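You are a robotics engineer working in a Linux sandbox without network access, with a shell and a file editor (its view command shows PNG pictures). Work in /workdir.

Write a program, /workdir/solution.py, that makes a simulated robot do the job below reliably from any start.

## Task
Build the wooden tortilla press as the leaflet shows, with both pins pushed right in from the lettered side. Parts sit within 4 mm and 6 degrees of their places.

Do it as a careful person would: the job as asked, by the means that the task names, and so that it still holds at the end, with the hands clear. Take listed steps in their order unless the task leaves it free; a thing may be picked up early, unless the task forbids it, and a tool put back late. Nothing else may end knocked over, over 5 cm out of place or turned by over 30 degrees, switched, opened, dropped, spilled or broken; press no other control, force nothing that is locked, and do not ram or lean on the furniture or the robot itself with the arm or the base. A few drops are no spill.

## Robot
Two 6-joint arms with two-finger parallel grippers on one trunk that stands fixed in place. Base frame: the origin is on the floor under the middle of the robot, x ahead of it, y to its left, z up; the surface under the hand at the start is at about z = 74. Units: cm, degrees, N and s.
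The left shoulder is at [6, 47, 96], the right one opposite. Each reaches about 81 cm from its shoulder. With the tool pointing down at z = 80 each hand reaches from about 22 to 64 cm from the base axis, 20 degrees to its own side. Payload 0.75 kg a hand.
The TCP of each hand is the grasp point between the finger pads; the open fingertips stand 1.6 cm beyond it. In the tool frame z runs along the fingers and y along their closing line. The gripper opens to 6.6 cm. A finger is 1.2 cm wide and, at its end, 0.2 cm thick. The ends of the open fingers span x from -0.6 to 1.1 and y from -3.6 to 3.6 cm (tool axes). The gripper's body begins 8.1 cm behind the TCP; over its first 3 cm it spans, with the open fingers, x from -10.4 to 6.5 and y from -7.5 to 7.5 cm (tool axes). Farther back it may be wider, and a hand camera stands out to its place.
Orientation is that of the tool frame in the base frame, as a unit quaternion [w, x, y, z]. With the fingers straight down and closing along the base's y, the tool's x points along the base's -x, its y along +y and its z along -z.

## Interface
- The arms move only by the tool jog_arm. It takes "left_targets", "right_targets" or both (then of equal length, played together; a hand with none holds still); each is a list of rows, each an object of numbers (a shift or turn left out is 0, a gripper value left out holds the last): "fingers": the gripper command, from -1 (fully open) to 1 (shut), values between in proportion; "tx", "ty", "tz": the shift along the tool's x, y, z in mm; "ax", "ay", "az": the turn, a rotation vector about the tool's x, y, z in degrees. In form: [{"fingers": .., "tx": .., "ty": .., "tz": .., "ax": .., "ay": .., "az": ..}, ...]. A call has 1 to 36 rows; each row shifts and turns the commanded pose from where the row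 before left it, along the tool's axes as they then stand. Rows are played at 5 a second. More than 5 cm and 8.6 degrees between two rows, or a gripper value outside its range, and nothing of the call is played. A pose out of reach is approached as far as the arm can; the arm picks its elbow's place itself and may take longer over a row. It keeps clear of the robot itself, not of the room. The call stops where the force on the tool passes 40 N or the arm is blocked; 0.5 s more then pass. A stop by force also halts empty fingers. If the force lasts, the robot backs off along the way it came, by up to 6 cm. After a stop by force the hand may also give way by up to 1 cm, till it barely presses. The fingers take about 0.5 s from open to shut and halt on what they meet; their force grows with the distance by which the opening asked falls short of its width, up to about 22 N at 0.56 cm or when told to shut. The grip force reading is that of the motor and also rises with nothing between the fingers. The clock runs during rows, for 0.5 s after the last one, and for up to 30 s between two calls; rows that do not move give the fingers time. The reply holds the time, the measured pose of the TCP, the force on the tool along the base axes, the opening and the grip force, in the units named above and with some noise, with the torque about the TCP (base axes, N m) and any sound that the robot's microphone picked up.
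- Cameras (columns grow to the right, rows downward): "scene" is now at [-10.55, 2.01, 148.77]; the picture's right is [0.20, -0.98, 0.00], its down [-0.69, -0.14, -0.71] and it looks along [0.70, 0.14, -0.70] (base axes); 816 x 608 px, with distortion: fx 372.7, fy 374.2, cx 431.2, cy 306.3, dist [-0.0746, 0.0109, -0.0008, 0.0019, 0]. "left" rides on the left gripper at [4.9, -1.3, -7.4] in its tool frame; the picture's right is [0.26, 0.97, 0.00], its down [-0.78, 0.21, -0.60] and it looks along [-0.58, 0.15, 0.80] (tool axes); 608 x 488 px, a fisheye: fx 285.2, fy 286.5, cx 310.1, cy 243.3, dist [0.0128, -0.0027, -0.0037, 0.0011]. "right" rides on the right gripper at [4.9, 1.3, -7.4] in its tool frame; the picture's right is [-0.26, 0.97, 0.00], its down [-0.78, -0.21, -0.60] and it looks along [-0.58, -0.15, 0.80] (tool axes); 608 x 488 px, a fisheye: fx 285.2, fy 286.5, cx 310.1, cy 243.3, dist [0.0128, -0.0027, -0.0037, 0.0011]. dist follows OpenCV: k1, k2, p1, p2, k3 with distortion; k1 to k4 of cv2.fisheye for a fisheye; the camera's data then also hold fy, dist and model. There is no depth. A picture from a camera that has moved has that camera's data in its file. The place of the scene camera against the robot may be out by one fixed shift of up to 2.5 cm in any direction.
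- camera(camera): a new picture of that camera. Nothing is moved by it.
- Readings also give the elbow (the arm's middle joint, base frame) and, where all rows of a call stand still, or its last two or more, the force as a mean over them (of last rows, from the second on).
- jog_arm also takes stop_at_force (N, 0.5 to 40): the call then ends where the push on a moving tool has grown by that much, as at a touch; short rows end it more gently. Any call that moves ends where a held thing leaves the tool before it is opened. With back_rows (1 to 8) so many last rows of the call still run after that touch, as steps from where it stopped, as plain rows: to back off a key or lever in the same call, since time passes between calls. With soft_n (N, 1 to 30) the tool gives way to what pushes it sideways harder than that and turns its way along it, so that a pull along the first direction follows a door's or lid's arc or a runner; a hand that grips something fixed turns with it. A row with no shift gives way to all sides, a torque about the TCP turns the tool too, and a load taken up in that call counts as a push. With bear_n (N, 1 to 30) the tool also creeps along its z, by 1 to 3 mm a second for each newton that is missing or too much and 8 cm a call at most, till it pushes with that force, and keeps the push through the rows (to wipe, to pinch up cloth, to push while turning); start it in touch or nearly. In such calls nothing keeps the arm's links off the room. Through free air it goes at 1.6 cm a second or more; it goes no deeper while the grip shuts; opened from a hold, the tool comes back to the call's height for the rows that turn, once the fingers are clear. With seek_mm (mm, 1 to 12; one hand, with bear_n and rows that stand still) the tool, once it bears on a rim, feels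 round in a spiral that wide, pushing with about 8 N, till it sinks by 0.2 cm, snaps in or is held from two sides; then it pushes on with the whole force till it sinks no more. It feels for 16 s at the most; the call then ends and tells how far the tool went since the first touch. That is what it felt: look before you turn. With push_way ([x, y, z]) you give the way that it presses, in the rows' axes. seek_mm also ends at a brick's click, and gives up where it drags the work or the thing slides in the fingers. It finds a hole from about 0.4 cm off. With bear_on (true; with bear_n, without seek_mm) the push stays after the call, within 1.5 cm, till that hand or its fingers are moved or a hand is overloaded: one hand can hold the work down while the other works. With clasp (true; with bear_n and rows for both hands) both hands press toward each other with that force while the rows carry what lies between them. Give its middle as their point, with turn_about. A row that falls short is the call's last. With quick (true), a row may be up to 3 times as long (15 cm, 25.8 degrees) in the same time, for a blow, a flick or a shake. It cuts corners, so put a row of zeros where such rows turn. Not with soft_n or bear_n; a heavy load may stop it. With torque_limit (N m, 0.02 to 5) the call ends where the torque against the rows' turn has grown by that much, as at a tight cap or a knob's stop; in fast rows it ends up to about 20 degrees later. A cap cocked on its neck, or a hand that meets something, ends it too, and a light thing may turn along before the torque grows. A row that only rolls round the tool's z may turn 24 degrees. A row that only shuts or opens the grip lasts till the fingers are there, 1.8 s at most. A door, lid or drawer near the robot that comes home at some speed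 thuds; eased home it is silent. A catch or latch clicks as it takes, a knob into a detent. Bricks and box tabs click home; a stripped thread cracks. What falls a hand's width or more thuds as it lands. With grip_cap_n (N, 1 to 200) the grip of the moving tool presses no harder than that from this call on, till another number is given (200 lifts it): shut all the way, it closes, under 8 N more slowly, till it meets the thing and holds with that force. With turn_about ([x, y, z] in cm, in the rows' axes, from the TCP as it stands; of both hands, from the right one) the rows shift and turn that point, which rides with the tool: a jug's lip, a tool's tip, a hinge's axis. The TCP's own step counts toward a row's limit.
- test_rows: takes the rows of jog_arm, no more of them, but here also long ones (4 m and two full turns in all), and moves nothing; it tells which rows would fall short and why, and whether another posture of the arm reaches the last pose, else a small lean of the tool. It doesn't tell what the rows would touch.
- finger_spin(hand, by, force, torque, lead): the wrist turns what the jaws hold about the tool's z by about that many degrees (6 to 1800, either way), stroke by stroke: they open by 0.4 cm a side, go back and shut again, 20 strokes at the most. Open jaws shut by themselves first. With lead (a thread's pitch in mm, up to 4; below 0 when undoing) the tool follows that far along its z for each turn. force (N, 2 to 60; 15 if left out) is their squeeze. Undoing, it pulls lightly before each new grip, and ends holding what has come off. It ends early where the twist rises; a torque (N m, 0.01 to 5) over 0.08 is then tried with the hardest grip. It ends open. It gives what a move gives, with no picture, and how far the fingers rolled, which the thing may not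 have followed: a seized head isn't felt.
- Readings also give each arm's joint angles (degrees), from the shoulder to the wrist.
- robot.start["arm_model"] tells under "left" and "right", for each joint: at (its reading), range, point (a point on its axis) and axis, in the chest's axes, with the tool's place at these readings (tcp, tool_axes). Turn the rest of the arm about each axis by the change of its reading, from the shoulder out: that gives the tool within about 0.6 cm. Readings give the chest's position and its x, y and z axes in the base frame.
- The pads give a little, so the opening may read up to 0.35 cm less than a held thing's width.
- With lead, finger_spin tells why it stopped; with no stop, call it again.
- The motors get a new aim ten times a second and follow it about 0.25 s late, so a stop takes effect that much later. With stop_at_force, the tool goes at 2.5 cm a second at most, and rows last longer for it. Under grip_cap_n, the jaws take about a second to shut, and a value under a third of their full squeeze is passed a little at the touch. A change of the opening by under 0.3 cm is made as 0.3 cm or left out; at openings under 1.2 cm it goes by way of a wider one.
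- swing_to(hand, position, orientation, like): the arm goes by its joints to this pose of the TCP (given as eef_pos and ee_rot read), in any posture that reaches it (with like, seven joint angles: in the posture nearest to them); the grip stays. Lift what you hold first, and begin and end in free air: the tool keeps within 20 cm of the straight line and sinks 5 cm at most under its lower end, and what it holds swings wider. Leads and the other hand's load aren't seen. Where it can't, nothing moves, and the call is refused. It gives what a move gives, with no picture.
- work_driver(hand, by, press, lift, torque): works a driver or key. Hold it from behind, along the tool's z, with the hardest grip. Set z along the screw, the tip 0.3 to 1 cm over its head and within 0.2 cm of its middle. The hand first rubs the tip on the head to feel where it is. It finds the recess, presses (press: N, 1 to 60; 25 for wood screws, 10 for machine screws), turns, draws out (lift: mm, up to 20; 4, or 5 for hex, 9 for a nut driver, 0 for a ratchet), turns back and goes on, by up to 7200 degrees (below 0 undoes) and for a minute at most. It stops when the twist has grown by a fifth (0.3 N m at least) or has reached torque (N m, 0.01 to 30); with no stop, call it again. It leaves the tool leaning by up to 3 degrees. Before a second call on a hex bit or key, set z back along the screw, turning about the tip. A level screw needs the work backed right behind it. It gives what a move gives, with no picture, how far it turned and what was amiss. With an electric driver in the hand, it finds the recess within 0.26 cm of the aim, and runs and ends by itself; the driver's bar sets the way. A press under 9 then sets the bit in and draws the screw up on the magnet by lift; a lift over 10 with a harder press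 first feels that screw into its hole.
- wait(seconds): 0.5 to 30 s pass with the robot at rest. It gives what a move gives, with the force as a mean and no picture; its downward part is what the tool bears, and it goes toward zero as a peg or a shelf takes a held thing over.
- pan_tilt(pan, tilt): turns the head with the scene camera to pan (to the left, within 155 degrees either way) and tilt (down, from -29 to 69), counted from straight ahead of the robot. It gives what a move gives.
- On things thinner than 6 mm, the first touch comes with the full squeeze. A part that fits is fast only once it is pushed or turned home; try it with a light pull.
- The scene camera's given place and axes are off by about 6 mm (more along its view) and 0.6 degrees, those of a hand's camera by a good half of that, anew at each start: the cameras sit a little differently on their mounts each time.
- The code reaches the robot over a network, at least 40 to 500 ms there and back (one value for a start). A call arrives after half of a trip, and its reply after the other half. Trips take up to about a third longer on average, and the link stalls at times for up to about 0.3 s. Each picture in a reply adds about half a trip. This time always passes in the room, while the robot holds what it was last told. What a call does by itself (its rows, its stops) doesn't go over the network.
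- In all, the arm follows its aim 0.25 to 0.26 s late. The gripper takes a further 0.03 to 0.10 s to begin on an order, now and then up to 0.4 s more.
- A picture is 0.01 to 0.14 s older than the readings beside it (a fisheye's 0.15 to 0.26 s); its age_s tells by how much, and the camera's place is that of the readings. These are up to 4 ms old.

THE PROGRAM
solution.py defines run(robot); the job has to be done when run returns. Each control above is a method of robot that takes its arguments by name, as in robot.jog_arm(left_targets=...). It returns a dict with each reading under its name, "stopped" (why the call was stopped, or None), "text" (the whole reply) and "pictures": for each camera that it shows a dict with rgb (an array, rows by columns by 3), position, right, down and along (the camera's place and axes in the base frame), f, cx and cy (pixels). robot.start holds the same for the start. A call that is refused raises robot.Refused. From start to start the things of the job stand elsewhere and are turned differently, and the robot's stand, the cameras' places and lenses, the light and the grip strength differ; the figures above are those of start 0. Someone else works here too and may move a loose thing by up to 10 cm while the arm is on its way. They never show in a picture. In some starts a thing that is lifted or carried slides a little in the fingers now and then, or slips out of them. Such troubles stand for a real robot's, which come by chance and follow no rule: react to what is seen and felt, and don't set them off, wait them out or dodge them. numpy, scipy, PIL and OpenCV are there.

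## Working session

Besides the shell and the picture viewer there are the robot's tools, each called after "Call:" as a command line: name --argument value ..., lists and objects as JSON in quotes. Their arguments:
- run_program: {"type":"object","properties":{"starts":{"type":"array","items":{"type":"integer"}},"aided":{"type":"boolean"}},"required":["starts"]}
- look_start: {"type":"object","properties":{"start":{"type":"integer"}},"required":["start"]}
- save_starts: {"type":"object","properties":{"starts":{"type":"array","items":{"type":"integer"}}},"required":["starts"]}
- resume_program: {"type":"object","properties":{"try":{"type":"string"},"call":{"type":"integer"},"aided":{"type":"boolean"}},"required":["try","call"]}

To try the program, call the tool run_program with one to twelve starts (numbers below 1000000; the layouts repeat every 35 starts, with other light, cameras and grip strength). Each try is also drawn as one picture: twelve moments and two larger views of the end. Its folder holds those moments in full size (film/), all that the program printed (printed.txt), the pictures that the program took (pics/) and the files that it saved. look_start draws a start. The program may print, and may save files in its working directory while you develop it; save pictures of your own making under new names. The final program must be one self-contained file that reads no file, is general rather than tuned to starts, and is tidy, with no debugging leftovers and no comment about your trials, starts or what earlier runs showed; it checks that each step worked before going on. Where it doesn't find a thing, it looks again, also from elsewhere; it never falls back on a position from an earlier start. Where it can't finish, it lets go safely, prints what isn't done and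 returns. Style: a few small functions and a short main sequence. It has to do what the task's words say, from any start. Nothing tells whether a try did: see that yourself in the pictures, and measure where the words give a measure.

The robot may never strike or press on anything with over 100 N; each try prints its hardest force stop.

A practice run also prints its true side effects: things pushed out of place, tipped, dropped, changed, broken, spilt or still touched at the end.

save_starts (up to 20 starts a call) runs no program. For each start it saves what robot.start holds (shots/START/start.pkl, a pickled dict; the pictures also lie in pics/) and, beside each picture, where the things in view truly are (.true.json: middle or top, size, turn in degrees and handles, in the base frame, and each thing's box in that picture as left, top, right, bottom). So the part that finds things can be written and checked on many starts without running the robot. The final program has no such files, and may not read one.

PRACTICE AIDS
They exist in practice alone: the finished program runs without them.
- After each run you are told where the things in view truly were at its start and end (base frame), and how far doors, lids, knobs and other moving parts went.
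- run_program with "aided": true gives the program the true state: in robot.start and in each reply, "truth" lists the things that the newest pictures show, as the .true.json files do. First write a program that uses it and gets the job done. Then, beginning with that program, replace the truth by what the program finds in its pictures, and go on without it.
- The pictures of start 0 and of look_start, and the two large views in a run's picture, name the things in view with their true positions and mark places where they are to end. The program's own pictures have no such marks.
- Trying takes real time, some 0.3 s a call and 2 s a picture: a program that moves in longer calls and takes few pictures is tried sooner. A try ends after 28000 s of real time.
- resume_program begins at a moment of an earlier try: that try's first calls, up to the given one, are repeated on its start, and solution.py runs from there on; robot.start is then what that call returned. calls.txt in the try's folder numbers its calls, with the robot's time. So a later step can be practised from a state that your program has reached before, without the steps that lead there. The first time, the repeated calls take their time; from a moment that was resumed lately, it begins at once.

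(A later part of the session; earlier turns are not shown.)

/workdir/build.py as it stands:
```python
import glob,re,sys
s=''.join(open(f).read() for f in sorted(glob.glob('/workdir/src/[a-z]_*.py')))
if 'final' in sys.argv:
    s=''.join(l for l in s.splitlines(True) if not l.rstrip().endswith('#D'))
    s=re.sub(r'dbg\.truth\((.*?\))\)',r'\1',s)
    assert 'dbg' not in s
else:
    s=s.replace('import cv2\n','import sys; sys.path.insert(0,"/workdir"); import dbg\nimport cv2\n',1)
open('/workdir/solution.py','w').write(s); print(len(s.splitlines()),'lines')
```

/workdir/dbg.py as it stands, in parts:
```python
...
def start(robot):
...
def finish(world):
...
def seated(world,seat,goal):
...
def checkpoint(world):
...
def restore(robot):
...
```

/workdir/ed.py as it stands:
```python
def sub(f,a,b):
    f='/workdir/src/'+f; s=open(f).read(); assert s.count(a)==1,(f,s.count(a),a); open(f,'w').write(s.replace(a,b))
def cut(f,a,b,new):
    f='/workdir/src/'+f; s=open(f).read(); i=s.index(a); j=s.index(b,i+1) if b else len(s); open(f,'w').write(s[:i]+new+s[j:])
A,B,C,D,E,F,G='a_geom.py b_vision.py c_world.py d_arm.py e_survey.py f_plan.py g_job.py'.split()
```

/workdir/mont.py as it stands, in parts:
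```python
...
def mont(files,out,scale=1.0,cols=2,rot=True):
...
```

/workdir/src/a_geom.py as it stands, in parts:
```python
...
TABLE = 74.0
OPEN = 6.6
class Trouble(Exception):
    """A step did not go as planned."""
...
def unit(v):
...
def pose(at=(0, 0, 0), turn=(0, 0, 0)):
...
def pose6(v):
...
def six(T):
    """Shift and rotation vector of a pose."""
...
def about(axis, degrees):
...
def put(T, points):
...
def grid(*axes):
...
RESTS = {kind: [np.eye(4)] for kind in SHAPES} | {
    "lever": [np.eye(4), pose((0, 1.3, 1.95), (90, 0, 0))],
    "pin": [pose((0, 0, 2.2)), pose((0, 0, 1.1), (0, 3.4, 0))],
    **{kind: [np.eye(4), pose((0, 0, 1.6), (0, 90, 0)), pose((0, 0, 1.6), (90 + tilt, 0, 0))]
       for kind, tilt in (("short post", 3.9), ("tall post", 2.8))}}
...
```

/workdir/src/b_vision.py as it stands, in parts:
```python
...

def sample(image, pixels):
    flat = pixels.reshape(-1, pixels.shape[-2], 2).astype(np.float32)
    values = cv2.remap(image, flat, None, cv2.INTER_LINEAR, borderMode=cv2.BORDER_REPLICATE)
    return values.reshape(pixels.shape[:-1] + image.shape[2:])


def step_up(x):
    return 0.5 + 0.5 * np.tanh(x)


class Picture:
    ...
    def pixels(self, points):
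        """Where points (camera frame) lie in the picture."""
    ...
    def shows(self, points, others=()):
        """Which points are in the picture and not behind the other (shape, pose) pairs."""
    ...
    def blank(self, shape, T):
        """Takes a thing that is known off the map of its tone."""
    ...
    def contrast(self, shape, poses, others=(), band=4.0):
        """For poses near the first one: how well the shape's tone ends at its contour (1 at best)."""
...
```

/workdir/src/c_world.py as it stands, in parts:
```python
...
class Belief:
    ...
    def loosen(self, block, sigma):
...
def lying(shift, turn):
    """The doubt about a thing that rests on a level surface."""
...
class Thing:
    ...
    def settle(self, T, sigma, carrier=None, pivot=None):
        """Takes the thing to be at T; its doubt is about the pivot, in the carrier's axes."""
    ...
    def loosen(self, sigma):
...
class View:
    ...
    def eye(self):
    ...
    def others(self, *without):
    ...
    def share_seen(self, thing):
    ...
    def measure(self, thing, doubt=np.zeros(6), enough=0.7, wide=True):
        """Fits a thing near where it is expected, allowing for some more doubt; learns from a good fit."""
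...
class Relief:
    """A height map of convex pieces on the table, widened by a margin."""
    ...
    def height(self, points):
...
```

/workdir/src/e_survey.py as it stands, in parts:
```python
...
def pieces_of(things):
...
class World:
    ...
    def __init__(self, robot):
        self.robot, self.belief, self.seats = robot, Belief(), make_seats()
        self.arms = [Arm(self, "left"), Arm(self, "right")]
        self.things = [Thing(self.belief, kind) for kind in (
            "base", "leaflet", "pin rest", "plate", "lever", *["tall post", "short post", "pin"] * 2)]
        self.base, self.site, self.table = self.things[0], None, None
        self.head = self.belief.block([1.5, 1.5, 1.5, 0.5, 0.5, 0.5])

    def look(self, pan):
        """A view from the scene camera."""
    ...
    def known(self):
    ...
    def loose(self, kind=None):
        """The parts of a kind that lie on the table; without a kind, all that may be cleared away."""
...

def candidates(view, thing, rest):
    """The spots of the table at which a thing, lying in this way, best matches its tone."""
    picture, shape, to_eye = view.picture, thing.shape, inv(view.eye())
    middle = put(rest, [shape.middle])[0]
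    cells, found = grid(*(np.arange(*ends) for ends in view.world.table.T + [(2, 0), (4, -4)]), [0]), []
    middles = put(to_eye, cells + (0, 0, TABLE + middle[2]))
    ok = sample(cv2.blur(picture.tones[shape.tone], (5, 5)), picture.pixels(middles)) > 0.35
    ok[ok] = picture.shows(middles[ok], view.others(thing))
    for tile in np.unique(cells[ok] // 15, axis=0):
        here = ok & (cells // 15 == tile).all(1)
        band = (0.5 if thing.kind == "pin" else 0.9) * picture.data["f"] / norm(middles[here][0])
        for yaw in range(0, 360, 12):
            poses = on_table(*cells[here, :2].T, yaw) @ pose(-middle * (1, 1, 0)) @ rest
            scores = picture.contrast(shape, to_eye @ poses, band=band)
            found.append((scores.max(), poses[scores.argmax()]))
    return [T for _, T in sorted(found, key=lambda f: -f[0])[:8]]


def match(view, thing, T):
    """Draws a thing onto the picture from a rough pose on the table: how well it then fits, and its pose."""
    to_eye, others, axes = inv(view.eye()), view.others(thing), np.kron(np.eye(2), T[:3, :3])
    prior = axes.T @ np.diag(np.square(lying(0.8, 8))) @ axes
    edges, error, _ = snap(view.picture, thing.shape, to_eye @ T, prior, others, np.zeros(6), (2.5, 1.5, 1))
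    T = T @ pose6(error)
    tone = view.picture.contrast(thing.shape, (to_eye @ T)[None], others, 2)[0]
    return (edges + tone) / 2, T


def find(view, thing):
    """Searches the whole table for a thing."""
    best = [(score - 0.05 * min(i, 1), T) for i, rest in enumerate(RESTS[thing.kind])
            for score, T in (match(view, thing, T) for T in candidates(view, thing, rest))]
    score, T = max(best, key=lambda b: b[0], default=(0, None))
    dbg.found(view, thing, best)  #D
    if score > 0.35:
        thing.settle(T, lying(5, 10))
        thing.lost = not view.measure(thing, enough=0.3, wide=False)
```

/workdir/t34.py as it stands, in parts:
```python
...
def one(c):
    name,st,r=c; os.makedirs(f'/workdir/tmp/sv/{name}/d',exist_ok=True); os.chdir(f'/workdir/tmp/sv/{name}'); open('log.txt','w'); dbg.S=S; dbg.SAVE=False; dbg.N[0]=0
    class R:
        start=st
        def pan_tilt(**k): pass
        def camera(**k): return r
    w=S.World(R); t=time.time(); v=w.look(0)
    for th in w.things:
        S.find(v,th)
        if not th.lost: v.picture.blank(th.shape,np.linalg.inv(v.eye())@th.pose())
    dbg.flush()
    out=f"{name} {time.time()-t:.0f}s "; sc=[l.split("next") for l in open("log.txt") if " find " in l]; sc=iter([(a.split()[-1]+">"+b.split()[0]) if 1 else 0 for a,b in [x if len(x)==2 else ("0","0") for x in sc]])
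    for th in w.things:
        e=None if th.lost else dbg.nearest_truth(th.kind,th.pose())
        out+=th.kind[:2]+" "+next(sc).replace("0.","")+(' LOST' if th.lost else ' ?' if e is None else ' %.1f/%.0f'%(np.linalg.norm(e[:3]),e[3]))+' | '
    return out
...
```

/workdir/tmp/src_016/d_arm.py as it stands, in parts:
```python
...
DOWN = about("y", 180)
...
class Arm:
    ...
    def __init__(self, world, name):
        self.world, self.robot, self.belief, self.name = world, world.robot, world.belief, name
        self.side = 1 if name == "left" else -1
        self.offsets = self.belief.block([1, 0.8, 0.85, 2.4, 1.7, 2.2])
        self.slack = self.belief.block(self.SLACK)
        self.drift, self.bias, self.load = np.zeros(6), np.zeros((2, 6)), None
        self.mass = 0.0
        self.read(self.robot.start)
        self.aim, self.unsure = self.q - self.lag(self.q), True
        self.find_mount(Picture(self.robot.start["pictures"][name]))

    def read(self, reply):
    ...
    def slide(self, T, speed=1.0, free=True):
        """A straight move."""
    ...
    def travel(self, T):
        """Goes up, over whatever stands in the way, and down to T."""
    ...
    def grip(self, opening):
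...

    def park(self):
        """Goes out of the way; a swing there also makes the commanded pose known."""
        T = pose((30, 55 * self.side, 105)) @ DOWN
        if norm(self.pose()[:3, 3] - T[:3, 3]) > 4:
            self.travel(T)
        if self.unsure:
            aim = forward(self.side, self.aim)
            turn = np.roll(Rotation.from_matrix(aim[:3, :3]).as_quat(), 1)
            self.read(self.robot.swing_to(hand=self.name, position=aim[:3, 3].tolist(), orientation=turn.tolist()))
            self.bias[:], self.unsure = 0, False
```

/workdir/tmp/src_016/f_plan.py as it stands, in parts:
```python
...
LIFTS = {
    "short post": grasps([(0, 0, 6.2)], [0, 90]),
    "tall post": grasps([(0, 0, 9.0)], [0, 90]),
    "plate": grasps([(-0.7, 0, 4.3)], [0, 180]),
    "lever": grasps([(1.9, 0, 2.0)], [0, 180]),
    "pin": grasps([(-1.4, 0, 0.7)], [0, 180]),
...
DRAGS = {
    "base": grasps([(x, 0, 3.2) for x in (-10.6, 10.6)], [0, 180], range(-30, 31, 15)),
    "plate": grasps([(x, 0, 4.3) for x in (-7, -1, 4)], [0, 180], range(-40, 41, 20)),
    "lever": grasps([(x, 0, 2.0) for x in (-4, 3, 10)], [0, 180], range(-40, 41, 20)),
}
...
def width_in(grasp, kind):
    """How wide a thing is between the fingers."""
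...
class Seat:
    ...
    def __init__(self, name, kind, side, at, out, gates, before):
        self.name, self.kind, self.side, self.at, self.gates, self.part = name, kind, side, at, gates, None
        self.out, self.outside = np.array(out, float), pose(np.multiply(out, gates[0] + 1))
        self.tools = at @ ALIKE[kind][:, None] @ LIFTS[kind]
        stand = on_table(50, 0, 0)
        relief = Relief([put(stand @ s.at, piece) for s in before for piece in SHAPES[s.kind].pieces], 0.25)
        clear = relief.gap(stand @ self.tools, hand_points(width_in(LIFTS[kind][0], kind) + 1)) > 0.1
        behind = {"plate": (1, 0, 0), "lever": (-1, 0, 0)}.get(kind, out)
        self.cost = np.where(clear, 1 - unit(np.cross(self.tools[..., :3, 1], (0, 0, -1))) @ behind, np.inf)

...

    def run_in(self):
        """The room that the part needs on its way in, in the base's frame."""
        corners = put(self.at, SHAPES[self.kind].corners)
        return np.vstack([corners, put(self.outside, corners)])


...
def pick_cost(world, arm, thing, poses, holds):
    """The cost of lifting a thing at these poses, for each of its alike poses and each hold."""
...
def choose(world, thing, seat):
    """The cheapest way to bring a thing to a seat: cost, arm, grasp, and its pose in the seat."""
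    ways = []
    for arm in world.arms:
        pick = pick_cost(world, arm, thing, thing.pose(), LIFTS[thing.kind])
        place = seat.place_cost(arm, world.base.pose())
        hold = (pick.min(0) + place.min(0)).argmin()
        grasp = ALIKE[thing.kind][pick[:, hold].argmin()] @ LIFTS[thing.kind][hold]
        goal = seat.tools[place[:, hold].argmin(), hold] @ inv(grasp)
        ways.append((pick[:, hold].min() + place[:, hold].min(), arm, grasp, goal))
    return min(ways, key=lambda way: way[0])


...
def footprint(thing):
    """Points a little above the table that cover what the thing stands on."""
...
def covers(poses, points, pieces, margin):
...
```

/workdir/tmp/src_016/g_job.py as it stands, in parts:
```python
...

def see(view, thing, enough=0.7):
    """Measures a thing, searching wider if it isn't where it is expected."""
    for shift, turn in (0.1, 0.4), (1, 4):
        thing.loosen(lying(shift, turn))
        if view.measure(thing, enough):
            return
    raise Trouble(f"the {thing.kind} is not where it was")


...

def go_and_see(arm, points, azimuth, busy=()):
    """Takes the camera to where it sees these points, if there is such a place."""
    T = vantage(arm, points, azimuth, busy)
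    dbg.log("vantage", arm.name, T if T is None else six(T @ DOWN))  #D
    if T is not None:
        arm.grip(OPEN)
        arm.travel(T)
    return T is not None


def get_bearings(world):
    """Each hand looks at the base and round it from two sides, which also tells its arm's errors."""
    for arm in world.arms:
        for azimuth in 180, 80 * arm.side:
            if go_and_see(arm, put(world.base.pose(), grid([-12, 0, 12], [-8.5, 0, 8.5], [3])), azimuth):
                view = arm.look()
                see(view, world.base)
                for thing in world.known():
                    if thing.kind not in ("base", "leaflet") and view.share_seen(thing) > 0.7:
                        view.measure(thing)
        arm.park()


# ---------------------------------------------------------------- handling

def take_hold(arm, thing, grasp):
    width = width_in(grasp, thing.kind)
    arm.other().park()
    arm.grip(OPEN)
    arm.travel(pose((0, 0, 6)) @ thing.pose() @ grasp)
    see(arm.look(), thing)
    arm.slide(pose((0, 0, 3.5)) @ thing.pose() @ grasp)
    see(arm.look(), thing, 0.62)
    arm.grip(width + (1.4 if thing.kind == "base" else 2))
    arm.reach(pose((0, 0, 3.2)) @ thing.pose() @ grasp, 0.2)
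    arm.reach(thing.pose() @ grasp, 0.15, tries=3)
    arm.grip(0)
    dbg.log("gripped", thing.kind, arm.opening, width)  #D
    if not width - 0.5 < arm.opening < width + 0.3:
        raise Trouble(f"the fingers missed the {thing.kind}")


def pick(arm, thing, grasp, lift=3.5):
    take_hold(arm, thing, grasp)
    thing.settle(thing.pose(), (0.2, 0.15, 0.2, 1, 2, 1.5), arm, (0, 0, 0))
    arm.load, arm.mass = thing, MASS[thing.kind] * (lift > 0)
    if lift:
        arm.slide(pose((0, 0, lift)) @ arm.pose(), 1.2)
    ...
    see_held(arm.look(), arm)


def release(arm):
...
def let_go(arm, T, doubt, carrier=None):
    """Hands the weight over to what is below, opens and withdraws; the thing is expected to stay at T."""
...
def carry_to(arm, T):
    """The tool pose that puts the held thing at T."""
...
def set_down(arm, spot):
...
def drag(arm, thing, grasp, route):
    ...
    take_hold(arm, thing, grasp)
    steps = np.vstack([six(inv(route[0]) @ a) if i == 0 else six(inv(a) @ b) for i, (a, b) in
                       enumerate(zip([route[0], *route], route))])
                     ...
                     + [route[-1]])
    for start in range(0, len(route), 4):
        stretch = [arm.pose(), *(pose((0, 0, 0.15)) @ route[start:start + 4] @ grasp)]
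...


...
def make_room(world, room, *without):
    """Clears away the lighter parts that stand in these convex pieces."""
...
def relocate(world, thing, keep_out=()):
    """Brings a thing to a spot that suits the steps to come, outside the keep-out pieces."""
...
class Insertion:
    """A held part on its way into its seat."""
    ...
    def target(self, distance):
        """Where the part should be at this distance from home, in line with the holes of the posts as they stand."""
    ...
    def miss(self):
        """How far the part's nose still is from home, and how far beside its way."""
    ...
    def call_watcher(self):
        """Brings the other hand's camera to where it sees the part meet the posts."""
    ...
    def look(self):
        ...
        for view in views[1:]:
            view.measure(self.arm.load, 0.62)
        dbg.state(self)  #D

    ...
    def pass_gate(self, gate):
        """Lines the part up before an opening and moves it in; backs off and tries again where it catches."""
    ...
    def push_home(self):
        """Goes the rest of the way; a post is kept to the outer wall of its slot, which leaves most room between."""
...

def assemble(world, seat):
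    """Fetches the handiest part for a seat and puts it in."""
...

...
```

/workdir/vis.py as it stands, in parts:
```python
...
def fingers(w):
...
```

```bash
cd /workdir; cat > e1.py <<'E'
from ed import *
cut(E,'''def candidates(''','''def match(''','''def candidates(view, thing, rest):
    """The spots at which a thing, lying in this way on the table or on the base, best matches its tone."""
    picture, shape, world, to_eye = view.picture, thing.shape, view.world, inv(view.eye())
    step, middle, found = {"pin": 0.5, "leaflet": 2}.get(thing.kind, 1), put(rest, [shape.middle])[0], []
    cells = grid(*(np.arange(*ends, step) for ends in world.table.T + [(2, 0), (4, -4)]), [0.0])
    cells[:, 2] = Relief(pieces_of(t for t in world.known() if t is world.base), 0).height(cells) + middle[2]
    middles = put(to_eye, cells)
    ok = sample(cv2.blur(picture.tones[shape.tone], (5, 5)), picture.pixels(middles)[:, None])[:, 0] > 0.3
    ok[ok] = picture.shows(middles[ok], view.others(thing))
    for tile in np.unique(cells[ok] // 15, axis=0):
        here = ok & (cells // 15 == tile).all(1)
        band = 0.9 * step * picture.data["f"] / norm(middles[here][0])
        for yaw in range(0, 360, 12):
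            poses = pose(cells[here], (0, 0, yaw)) @ pose(-middle) @ rest
            scores = picture.contrast(shape, to_eye @ poses, band=band)
            found.append((scores.max(), poses[scores.argmax()]))
    return [T for _, T in sorted(found, key=lambda f: -f[0])[:10]]


''')
cut(E,'''def find(view''',None,'''def find(view, thing, enough):
    """Searches the whole table for a thing; the base keeps its lettered side."""
    found = [(score - 0.05 * min(i, 1), T) for i, rest in enumerate(RESTS[thing.kind])
             for score, T in (match(view, thing, T) for T in candidates(view, thing, rest))]
    score, T = max(found, key=lambda f: f[0], default=(0, None))
    dbg.found(view, thing, found)  #D
    if score > enough * (0.6 if thing.kind == "leaflet" else 1):
        turned = thing.kind == "base" and thing.anchor is not None and T[:3, 0] @ thing.pose()[:3, 0] < 0
        thing.settle(T @ about("z", 180 * turned), lying(5, 10))
        thing.lost = not view.measure(thing, enough=0.3, wide=False)


def lettering(view):
    """How much more the base's -y side looks lettered than its +y side: the label is lighter than the wood."""
    T, evidence = inv(view.eye()) @ view.world.base.pose(), 0
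    for side in -1, 1:
        label, ends = (put(T, grid(xs, [8.52 * side], [0.9, 1.4, 1.9])) for xs in (range(-5, 6), (-11, -10, -9, 9, 10, 11)))
        seen = [p[view.picture.shows(p, view.others(view.world.base))] for p in (label, ends)]
        if min(map(len, seen)) > 5 and unit(-label.mean(0)) @ T[:3, 1] * side > 0.3:
            light, dark = (sample(view.picture.colours, view.picture.pixels(p))[:, 0].mean() + 4 for p in seen)
            dbg.log("  label", side, np.log(light / dark), unit(-label.mean(0)) @ T[:3, 1] * side)  #D
            evidence -= side * np.clip(np.log(light / dark) - 0.3, -0.3, 0.3)
    return evidence
''')
sub(E,'''        self.base, self.site, self.table = self.things[0], None, None
''','''        self.base, self.site, self.table = self.things[0], None, None
''')
cut(G,'''def see(view''','''def go_and_see''','''def check(view, thing, enough=0.7):
    """Measures a thing on the table, searching wider if need be; it counts as lost if it isn't near its place."""
    doubts = [lying(0.1, 0.4), lying(1, 4), lying(1, 40)][:2 + ("post" in thing.kind)]
    thing.lost = not any(view.measure(thing, doubt, enough) for doubt in doubts)


def see(view, thing, enough=0.7):
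    if thing.carrier is None:
        check(view, thing, enough)
    else:
        see_press([view], [thing])
    if thing.lost:
        raise Trouble(f"the {thing.kind} is not where it was")


def see_held(view, arm):
    for doubt in (0.04, 0.02, 0.04, 0.2, 0.5, 0.2), (0.5, 0.1, 0.5, 2, 8, 2):
        if view.measure(arm.load, doubt, 0.62) or view.share_seen(arm.load) < 0.4:
            return
    raise Trouble(f"the {arm.load.kind} is not in the hand as it should be")


def see_press(views, parts=()):
    """Measures the base and these parts of it, as far as they show."""
    base = views[0].world.base
    for shift, turn, share in (0.07, 0.3, 0.04), (1, 4, 0.15):
        base.loosen(lying(shift, turn))
        if sum(view.measure(t, enough=0.65) for view in views for t in (base, *parts) if view.share_seen(t) > share):
            return
    base.lost = True
    raise Trouble("the base is not where it was")


''')
cut(G,'''def get_bearings''','''

# ---------------------------------------------------------------- handling''','''def take_stock(view, enough):
    """Checks the things on the table that are in view, and searches for those that are lost."""
    world = view.world
    for thing in world.known():
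        if thing.carrier is None and thing.kind != "leaflet" and view.share_seen(thing) > 0.45:
            check(view, thing, 0.65)
    for thing in world.things:
        if thing.lost:
            for other in world.known():
                view.picture.blank(other.shape, inv(view.eye()) @ other.pose())
            find(view, thing, enough)


def views_of_table(world):
    """Views from the head, then from the hands."""
    yield world.look(0)
    for arm, azimuth in itertools.product(world.arms, (180, 90)):
        for y in 10, 35:
            if go_and_see(arm, grid([32, 52], arm.side * (y + np.array([-10, 10])), [TABLE + 9]), arm.side * azimuth):
                yield arm.look()
        arm.park()
    yield from map(world.look, (25, -25))


def survey(world):
    """Makes sure where all things are."""
    for enough in 0.74, 0.6:
        for arm in world.arms:
            arm.park()
        for view in views_of_table(world):
            take_stock(view, enough)
            if not any(thing.lost for thing in world.things):
                return
    raise Trouble("can't find: " + ", ".join(thing.kind for thing in world.things if thing.lost))


def get_bearings(world):
    """Each hand looks at the base from two sides, which tells the lettered side and the errors of its arm."""
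    base, evidence = world.base, 0
    for arm in world.arms:
        arm.other().park()
        for azimuth in 180, 80 * arm.side:
            if go_and_see(arm, put(base.pose(), grid([-12, 0, 12], [-8.5, 0, 8.5], [3])), azimuth):
                view = arm.look()
                see(view, base)
                for thing in world.known():
                    if thing.kind not in ("base", "leaflet") and view.share_seen(thing) > 0.7:
                        check(view, thing)
                evidence += lettering(view)
    if abs(evidence) < 0.15:
        raise Trouble("can't tell the lettered side")
    base.anchor = base.anchor @ about("z", 180 * (evidence < 0))
    world.site = base.pose()
''')
sub(G,'''    width = width_in(grasp, thing.kind)
    arm.other().park()
    arm.grip(OPEN)
    arm.travel(pose((0, 0, 6)) @ thing.pose() @ grasp)
    see(arm.look(), thing)
''','''    width, planned = width_in(grasp, thing.kind), thing.pose()
    arm.other().park()
    arm.grip(OPEN)
    arm.travel(pose((0, 0, 6)) @ planned @ grasp)
    see(arm.look(), thing)
    change = six(inv(planned) @ thing.pose())
    if norm(change[:3]) > 1.5 or norm(change[3:]) > 12:
        raise Trouble(f"the {thing.kind} lies otherwise than it seemed")
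''')
sub(G,'''    thing.settle(thing.pose(), (0.2, 0.15, 0.2, 1, 2, 1.5), arm, (0, 0, 0))
''','''    arm.origin = thing.pose()
    thing.settle(thing.pose(), (0.2, 0.15, 0.2, 1, 2, 1.5), arm, (0, 0, 0))
''')
cut(G,'''    steps = np.vstack([six(inv(route[0])''','''    for start in range(0, len(route), 4)''','''    steps = six(inv(route[:-1]) @ route[1:])
    route = np.vstack([route[1:-1] @ pose6((steps[1:] - steps[:-1]) / 4), route[-1:]])
''')
sub(G,'''            view.measure(self.arm.load, 0.62)''','''            view.measure(self.arm.load, enough=0.62)''')
cut(G,'''def assemble(''',None,'''    def leave(self):
        """Lets go of the part in its seat, and sees how it sits."""
        arm, seat = self.arm, self.seat
        self.nudge, seat.part = np.array([0, 0, -0.1 * ("post" in seat.kind)]), arm.load
        let_go(arm, self.target(max(self.miss()[0], 0)), (0.15, 0.12, 0.03, 0.3, 0.3, 1.2), self.base)
        see_press([arm.look()] + ([arm.other().look()] if self.watched else []), [seat.part] + self.posts)
        dbg.seated(arm.world, seat, self.goal)  #D

    def run(self):
        """Goes through the openings that are still ahead; if that fails, backs out or leaves the part half in."""
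        try:
            if self.posts:
                self.call_watcher()
            self.look()
            for gate in self.seat.gates:
                if self.miss()[0] > gate - 0.5:
                    self.pass_gate(gate)
            self.push_home()
        except Trouble as trouble:
            print(trouble)
            dbg.log("TROUBLE", trouble)  #D
            if self.miss()[0] > self.seat.gates[0] - 1 or self.arm.holds() and self.seat.kind != "pin":
                if self.arm.holds():
                    self.arm.slide(pose(self.base.pose()[:3, :3] @ self.seat.out * (self.seat.gates[0] + 1.5 - self.miss()[0])) @ self.arm.pose(), 0.7, False)
                raise Trouble(f"{self.seat.name} is not in") from None
        self.leave()


def fetch(world, seat):
    """Clears the way to a seat and finds the handiest part for it, bringing it within reach if need be."""
    room = [put(world.base.pose(), seat.run_in())] if "post" in seat.kind else []
    thing = min(world.loose(seat.kind),
                key=lambda t: choose(world, t, seat)[0] - 2 * covers(t.pose(), footprint(t), room, 1.25))
    make_room(world, room, world.base, thing)
    if thing.kind in DRAGS or not np.isfinite(choose(world, thing, seat)[0]):
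        relocate(world, thing)
    return thing


def assemble(world, seat):
    """Puts a part into a seat, or takes hold again of the one that isn't quite home."""
    thing = seat.part or fetch(world, seat)
    cost, arm, grasp, goal = choose(world, thing, seat)
    dbg.log("choose", seat.name, cost, arm.name, thing.pose()[:3, 3], six(grasp @ DOWN), six(goal))  #D
    seat.tries += seat.part is not None
    if not np.isfinite(cost):
        raise Trouble(f"{seat.name} is out of reach")
    pick(arm, thing, grasp, 0 if seat.part else 3.5)
    insertion = Insertion(arm, seat, goal)
    if seat.part is None:
        arm.travel(carry_to(arm, insertion.target(seat.gates[0] + 1.6)))
    seat.part = None
    insertion.run()


def empty_hands(world):
    """Puts back what a hand still holds, and withdraws."""
    for arm in world.arms:
        try:
            if arm.holds():
                set_down(arm, arm.origin)
        except Trouble as trouble:
            print(trouble)
        if arm.load:
            arm.load.settle(arm.load.pose(), lying(1, 5))
            arm.load.lost, arm.load, arm.mass = True, None, 0
        release(arm)


def next_step(world):
    """Does what comes next; False if nothing is left to do."""
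    survey(world)
    if world.site is None:
        get_bearings(world)
        return True
    seat = next((s for s in world.seats if s.part is None or s.fault() > 0.7 and s.tries < 2), None)
    if seat is None:
        return False
    if not any(s.part for s in world.seats):
        relocate(world, world.base)
    world.site = world.base.pose()
    assemble(world, seat)
    return True


def run(robot):
    dbg.start(robot)  #D
    world = World(robot) if robot.start["time"] < 1 else dbg.restore(robot)  #D
    troubles = 0
    while troubles < 12:
        try:
            dbg.checkpoint(world)  #D
            if not next_step(world):
                break
        except Trouble as trouble:
            print(trouble)
            dbg.log("TROUBLE", trouble)  #D
            troubles += 1
            empty_hands(world)
    for arm in world.arms:
        arm.park()
    left = [seat.name for seat in world.seats if seat.part is None or seat.fault() > 1]
    print("Not done: " + ", ".join(left) if left else "The press is built.")
    dbg.finish(world)  #D
''')
sub(A,'import cv2\n','import itertools\n\nimport cv2\n')
sub(F,'''        self.out, self.outside =''','''        self.tries = 0
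        self.out, self.outside =''')
sub(F,'''    def run_in(self):''','''    def fault(self):
        """How far the part is from its place, as a share of the 0.4 cm and 6 degrees that are allowed."""
        T, shape = inv(self.part.carrier.pose()) @ self.part.pose(), self.part.shape
        shift = (put(T, [shape.middle]) - put(self.at, [shape.middle]))[0]
        if self.kind == "pin":
            shift[1] = min(shift[1], 0)
        axes = abs((T[:3, :3] * self.at[:3, :3]).sum(0))[:1 if self.kind == "pin" else 3]
        return max(norm(shift) / 0.4, np.degrees(np.arccos(min(*axes, 1))) / 6)

    def run_in(self):''')
sub(D,'''    def park(self):''','''    def holds(self):
        """Whether the load is still between the fingers."""
        if self.load:
            self.grip(0)
        return self.load is not None and self.opening > 1.5

    def park(self):''')
sub(D,'''        self.mass = 0.0
''','''        self.mass, self.origin = 0.0, None
''')
sub(F,'''    for arm in world.arms:
        pick = pick_cost(world, arm, thing, thing.pose(), LIFTS[thing.kind])
        place = seat''','''    for arm in world.arms:
        pick = pick_cost(world, arm, thing, thing.pose(), LIFTS[thing.kind])
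        place = seat''')
E
python3 e1.py; python3 build.py; python3 - <<'E'
s=open('/workdir/t34.py').read()
s=s.replace('''    for th in w.things:
        S.find(v,th)
        if not th.lost: v.picture.blank(th.shape,np.linalg.inv(v.eye())@th.pose())
''','''    S.take_stock(v,0.74); S.lettering(v)
''')
open('/workdir/t34.py','w').write(s)
E
export OMP_NUM_THREADS=1 OPENBLAS_NUM_THREADS=1; time python3 t34.py | awk '{print $1,$2,$8,$9,$10,"|",$(NF-15),$(NF-14),$(NF-13),$(NF-11),$(NF-10),$(NF-9),$(NF-7),$(NF-6),$(NF-5),$(NF-3),$(NF-2),$(NF-1)}'; for f in tmp/sv/*; do echo $f $(grep "find base" $f/log.txt | grep -o 'yaw [-0-9]*') $(grep label $f/log.txt | cut -c8-); done | grep label
```

```text
1509 linesmultiprocessing.pool.RemoteTraceback: 
"""
Traceback (most recent call last):
  File "/workdir/t34.py", line 19, in one
    S.take_stock(v,0.74); S.lettering(v)
    ~~~~~~~~~~~~^^^^^^^^
  File "/workdir/solution.py", line 1143, in take_stock
    find(view, thing, enough)
    ~~~~^^^^^^^^^^^^^^^^^^^^^
  File "/workdir/solution.py", line 778, in find
    for score, T in (match(view, thing, T) for T in candidates(view, thing, rest))]
                                                    ~~~~~~~~~~^^^^^^^^^^^^^^^^^^^
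  File "/workdir/solution.py", line 753, in candidates
    ok = sample(cv2.blur(picture.tones[shape.tone], (5, 5)), picture.pixels(middles)[:, None])[:, 0] > 0.3
         ~~~~~~^^^^^^^^^^^^^^^^^^^^^^^^^^^^^^^^^^^^^^^^^^^^^^^^^^^^^^^^^^^^^^^^^^^^^^^^^^^^^^^
  File "/workdir/solution.py", line 219, in sample
    values = cv2.remap(image, flat, None, cv2.INTER_LINEAR, borderMode=cv2.BORDER_REPLICATE)
cv2.error: OpenCV(4.12.0) /io/opencv/modules/imgproc/src/imgwarp.cpp:1713: error: (-215:Assertion failed) dst.cols < SHRT_MAX && dst.rows < SHRT_MAX && src.cols < SHRT_MAX && src.rows < SHRT_MAX in function 'remap'

"""

The above exception was the direct cause of the following exception:

Traceback (most recent call last):
  File "/workdir/t34.py", line 29, in <module>
    for o in p.imap(one,cs): print(o,flush=True)
             ~~~~~~^^^^^^^^
cv2.error: OpenCV(4.12.0) /io/opencv/modules/imgproc/src/imgwarp.cpp:1713: error: (-215:Assertion failed) dst.cols < SHRT_MAX && dst.rows < SHRT_MAX && src.cols < SHRT_MAX && src.rows < SHRT_MAX in function 'remap'


real	0m5.194s
user	0m9.177s
sys	0m0.327s
```

```bash
cd /workdir; python3 - <<'E'
from ed import *
cut(B,'def sample(','def step_up','''def sample(image, pixels):
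    count = pixels.size // 2
    rows = np.resize(pixels.astype(np.float32), (count // 512 + 1, 512, 2))
    values = cv2.remap(image, rows, None, cv2.INTER_LINEAR, borderMode=cv2.BORDER_REPLICATE)
    return values.reshape(-1, *image.shape[2:])[:count].reshape(pixels.shape[:-1] + image.shape[2:])


''')
sub(E,'picture.pixels(middles)[:, None])[:, 0] > 0.3','picture.pixels(middles)) > 0.3')
E
python3 build.py; export OMP_NUM_THREADS=1 OPENBLAS_NUM_THREADS=1; time python3 t34.py | awk '{print $1,$2,$8,$9,$10,"|",$(NF-15),$(NF-14),$(NF-13),$(NF-11),$(NF-10),$(NF-9),$(NF-7),$(NF-6),$(NF-5),$(NF-3),$(NF-2),$(NF-1)}'; for f in tmp/sv/*; do echo $f $(grep "find base" $f/log.txt | grep -o 'yaw [-0-9]*') $(grep label $f/log.txt | cut -c8-); done | grep label
```

```text
1510 lines
35a 8s 53>52 ? | | pi 93>88 2.4/0 ta 91>65 2.4/-0 sh 90>78 2.4/2 pi 89>55 2.4/0
35b 11s 67>65 ? | | pi 92>90 2.5/0 ta 90>70 2.5/-1 sh 90>78 2.6/2 pi 90>61 2.5/0
36a 8s 74>56 ? | | pi 89>88 1.8/-1 ta 85>65 1.8/-0 sh 93>76 1.5/-1 pi 88>57 1.8/-1
36b 8s 73>58 ? | | pi 83>81 2.0/-1 ta 78>64 1.8/77 sh 92>76 1.7/0 pi 81>54 2.1/-1
37a 9s 54>45 ? | | pi 93>73 1.8/-0 ta 96>78 1.7/1 sh 94>80 1.6/-0 pi 94>63 1.8/-0
37b 9s 57>43 ? | | pi 92>73 1.7/-0 ta 96>78 1.7/1 sh 93>00 1.5/-0 pi 94>58 1.7/0
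38a 7s 72>57 ? | | pi 89>71 1.4/-1 ta 90>79 1.8/-3 sh 92>69 2.1/-2 pi 89>57 1.5/-1
38b 7s 72>51 ? | | pi 88>56 1.5/-1 ta 89>79 1.8/-3 sh 92>72 2.0/-2 pi 76>58 1.5/-1
39a 8s 62>44 ? | | pi 89>55 2.1/0 ta 93>80 1.9/0 sh 92>67 2.0/-0 pi 90>54 2.1/0
39b 8s 63>51 ? | | pi 89>54 2.3/0 ta 94>76 2.3/-1 sh 92>85 2.0/1 pi 87>54 2.3/1
40a 8s 61>56 ? | | pi 93>52 1.2/0 ta 96>85 1.3/0 sh 95>58 1.2/-1 pi 91>52 1.2/0
40b 8s 64>58 ? | | pi 89>87 1.3/0 ta 95>86 1.4/1 sh 95>58 1.3/0 pi 87>60 1.3/0
41a 9s 64>42 ? | | pi 88>87 2.3/-1 ta 93>79 2.4/4 sh 92>77 2.0/-1 pi 87>57 2.3/-0
41b 9s 63>41 ? | | pi 89>86 2.3/-1 ta 92>81 2.4/3 sh 93>77 2.0/-0 pi 86>53 2.4/-0
42a 9s 69>50 ? | | pi 92>91 1.5/-1 ta 84>80 1.9/-61 sh 91>59 1.4/-1 pi 91>76 1.5/-1
42b 8s 69>54 ? | | pi 85>82 1.4/-0 ta 79>79 1.7/-62 sh 91>60 1.2/-2 pi 82>72 1.4/-0
43a 7s 70>53 ? | | pi 87>73 1.9/-0 ta 94>85 1.8/-0 sh 93>76 2.1/-0 pi 91>56 1.9/0
43b 7s 68>55 ? | | pi 92>57 1.8/-0 ta 94>85 1.7/1 sh 93>75 2.0/-1 pi 87>58 1.8/-0
44a 9s 63>47 ? | | pi 92>91 1.4/0 ta 82>62 1.4/-0 sh 92>77 1.6/-1 pi 91>53 1.5/0
44b 9s 61>46 ? | | pi 91>51 1.2/0 ta 84>59 1.1/-1 sh 93>77 1.2/-0 pi 87>51 1.2/0
45a 8s 73>54 ? | | pi 84>81 2.2/0 ta 86>76 2.2/-0 sh 88>76 1.9/-0 pi 81>62 2.2/0
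45b 7s 73>56 ? | | pi 90>89 2.5/0 ta 80>74 2.3/69 sh 90>77 2.4/1 pi 89>62 2.6/0
46a 8s 56>44 ? | | pi 89>63 1.4/0 ta 85>58 1.3/0 sh 84>69 1.2/5 pi 91>60 1.4/-0
46b 8s 56>41 ? | | pi 91>66 1.5/0 ta 88>59 1.4/0 sh 84>69 1.3/5 pi 91>57 1.5/-0
1c 8s 68>55 ? | | pi 90>53 2.3/-0 ta 75>62 2.2/0 sh 91>74 2.2/0 pi 80>60 2.3/-0
12c 9s 56>46 ? | | pi 92>85 1.2/1 ta 86>67 1.3/-0 sh 82>59 1.7/6 pi 92>59 1.2/1
13c 8s 68>50 ? | | pi 94>91 1.2/-1 ta 68>66 LOST sh 92>77 1.6/-1 pi 92>55 1.2/-1
16c 8s 64>46 ? | | pi 87>86 1.8/0 ta 94>87 2.0/1 sh 91>76 2.1/4 pi 86>57 1.9/0
17c 11s 45>38 ? | | pi 93>91 2.2/1 ta 95>75 2.2/1 sh 87>66 2.2/-0 pi 91>61 2.2/1
2c 8s 65>48 ? | | pi 92>70 1.8/-0 ta 95>83 1.8/2 sh 93>81 2.1/-1 pi 91>59 1.8/-0
20c 8s 67>51 ? | | pi 92>77 1.8/-0 ta 94>84 1.9/2 sh 90>54 1.9/-1 pi 77>55 1.8/-0
29c 9s 60>39 ? | | pi 91>78 2.6/1 ta 95>61 2.3/-1 sh 91>57 2.0/1 pi 85>61 2.6/1
3c 8s 63>57 ? | | pi 87>85 2.7/0 ta 89>77 2.6/-2 sh 92>65 2.6/-1 pi 86>57 2.8/0
5c 10s 62>55 ? | | pi 91>55 1.1/0 ta 95>85 1.2/1 sh 94>28 1.6/0 pi 89>55 1.2/-0
7c 8s 60>55 ? | | pi 92>91 1.4/0 ta 82>79 1.1/-60 sh 92>57 1.8/-0 pi 91>61 1.4/0
9c 9s 59>34 ? | | pi 92>91 1.8/-1 ta 84>59 1.8/-1 sh 94>79 1.8/-2 pi 91>53 1.9/-0
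tmp/sv/12c yaw -99 label -1 0.58 0.50
tmp/sv/13c yaw 95 label 1 0.09 0.54
tmp/sv/16c yaw 98 label 1 0.56 0.47
tmp/sv/1c yaw -99 label -1 0.67 0.55
tmp/sv/29c yaw 79 label 1 0.56 0.58
tmp/sv/35a yaw 99 label 1 0.68 0.65
tmp/sv/35b yaw 99 label 1 0.69 0.63
tmp/sv/36a yaw 81 label 1 0.56 0.57
tmp/sv/36b yaw 80 label 1 0.67 0.55
tmp/sv/38a yaw -114 label -1 0.57 0.58
tmp/sv/38b yaw -114 label -1 0.59 0.57
tmp/sv/39a yaw -91 label -1 0.08 0.52
tmp/sv/39b yaw -91 label -1 0.07 0.49
tmp/sv/3c yaw -113 label -1 0.57 0.57
tmp/sv/40a yaw 93 label 1 0.68 0.53
tmp/sv/40b yaw 93 label 1 0.61 0.52
tmp/sv/42a yaw -72 label -1 0.09 0.48
tmp/sv/42b yaw -72 label -1 0.06 0.45
tmp/sv/44a yaw 91 label 1 0.60 0.58
tmp/sv/44b yaw 91 label 1 0.65 0.55
tmp/sv/5c yaw 93 label 1 0.56 0.54
tmp/sv/7c yaw -71 label -1 0.04 0.47
tmp/sv/9c yaw 90 label 1 0.60 0.55
real	2m36.138s
user	5m1.303s
sys	0m0.618s
```

```bash
cd /workdir; python3 - <<'E'
import cv2,numpy as np
from mont import mont
ims=[cv2.imread(f'tmp/sv/{c}/d/000.jpg')[130:830,300:1500].copy() for c in('35a','17c','37a','13c')]
mont(ims,'tmp/v.jpg',0.75,2,False)
E
```

```text
(no output)
```

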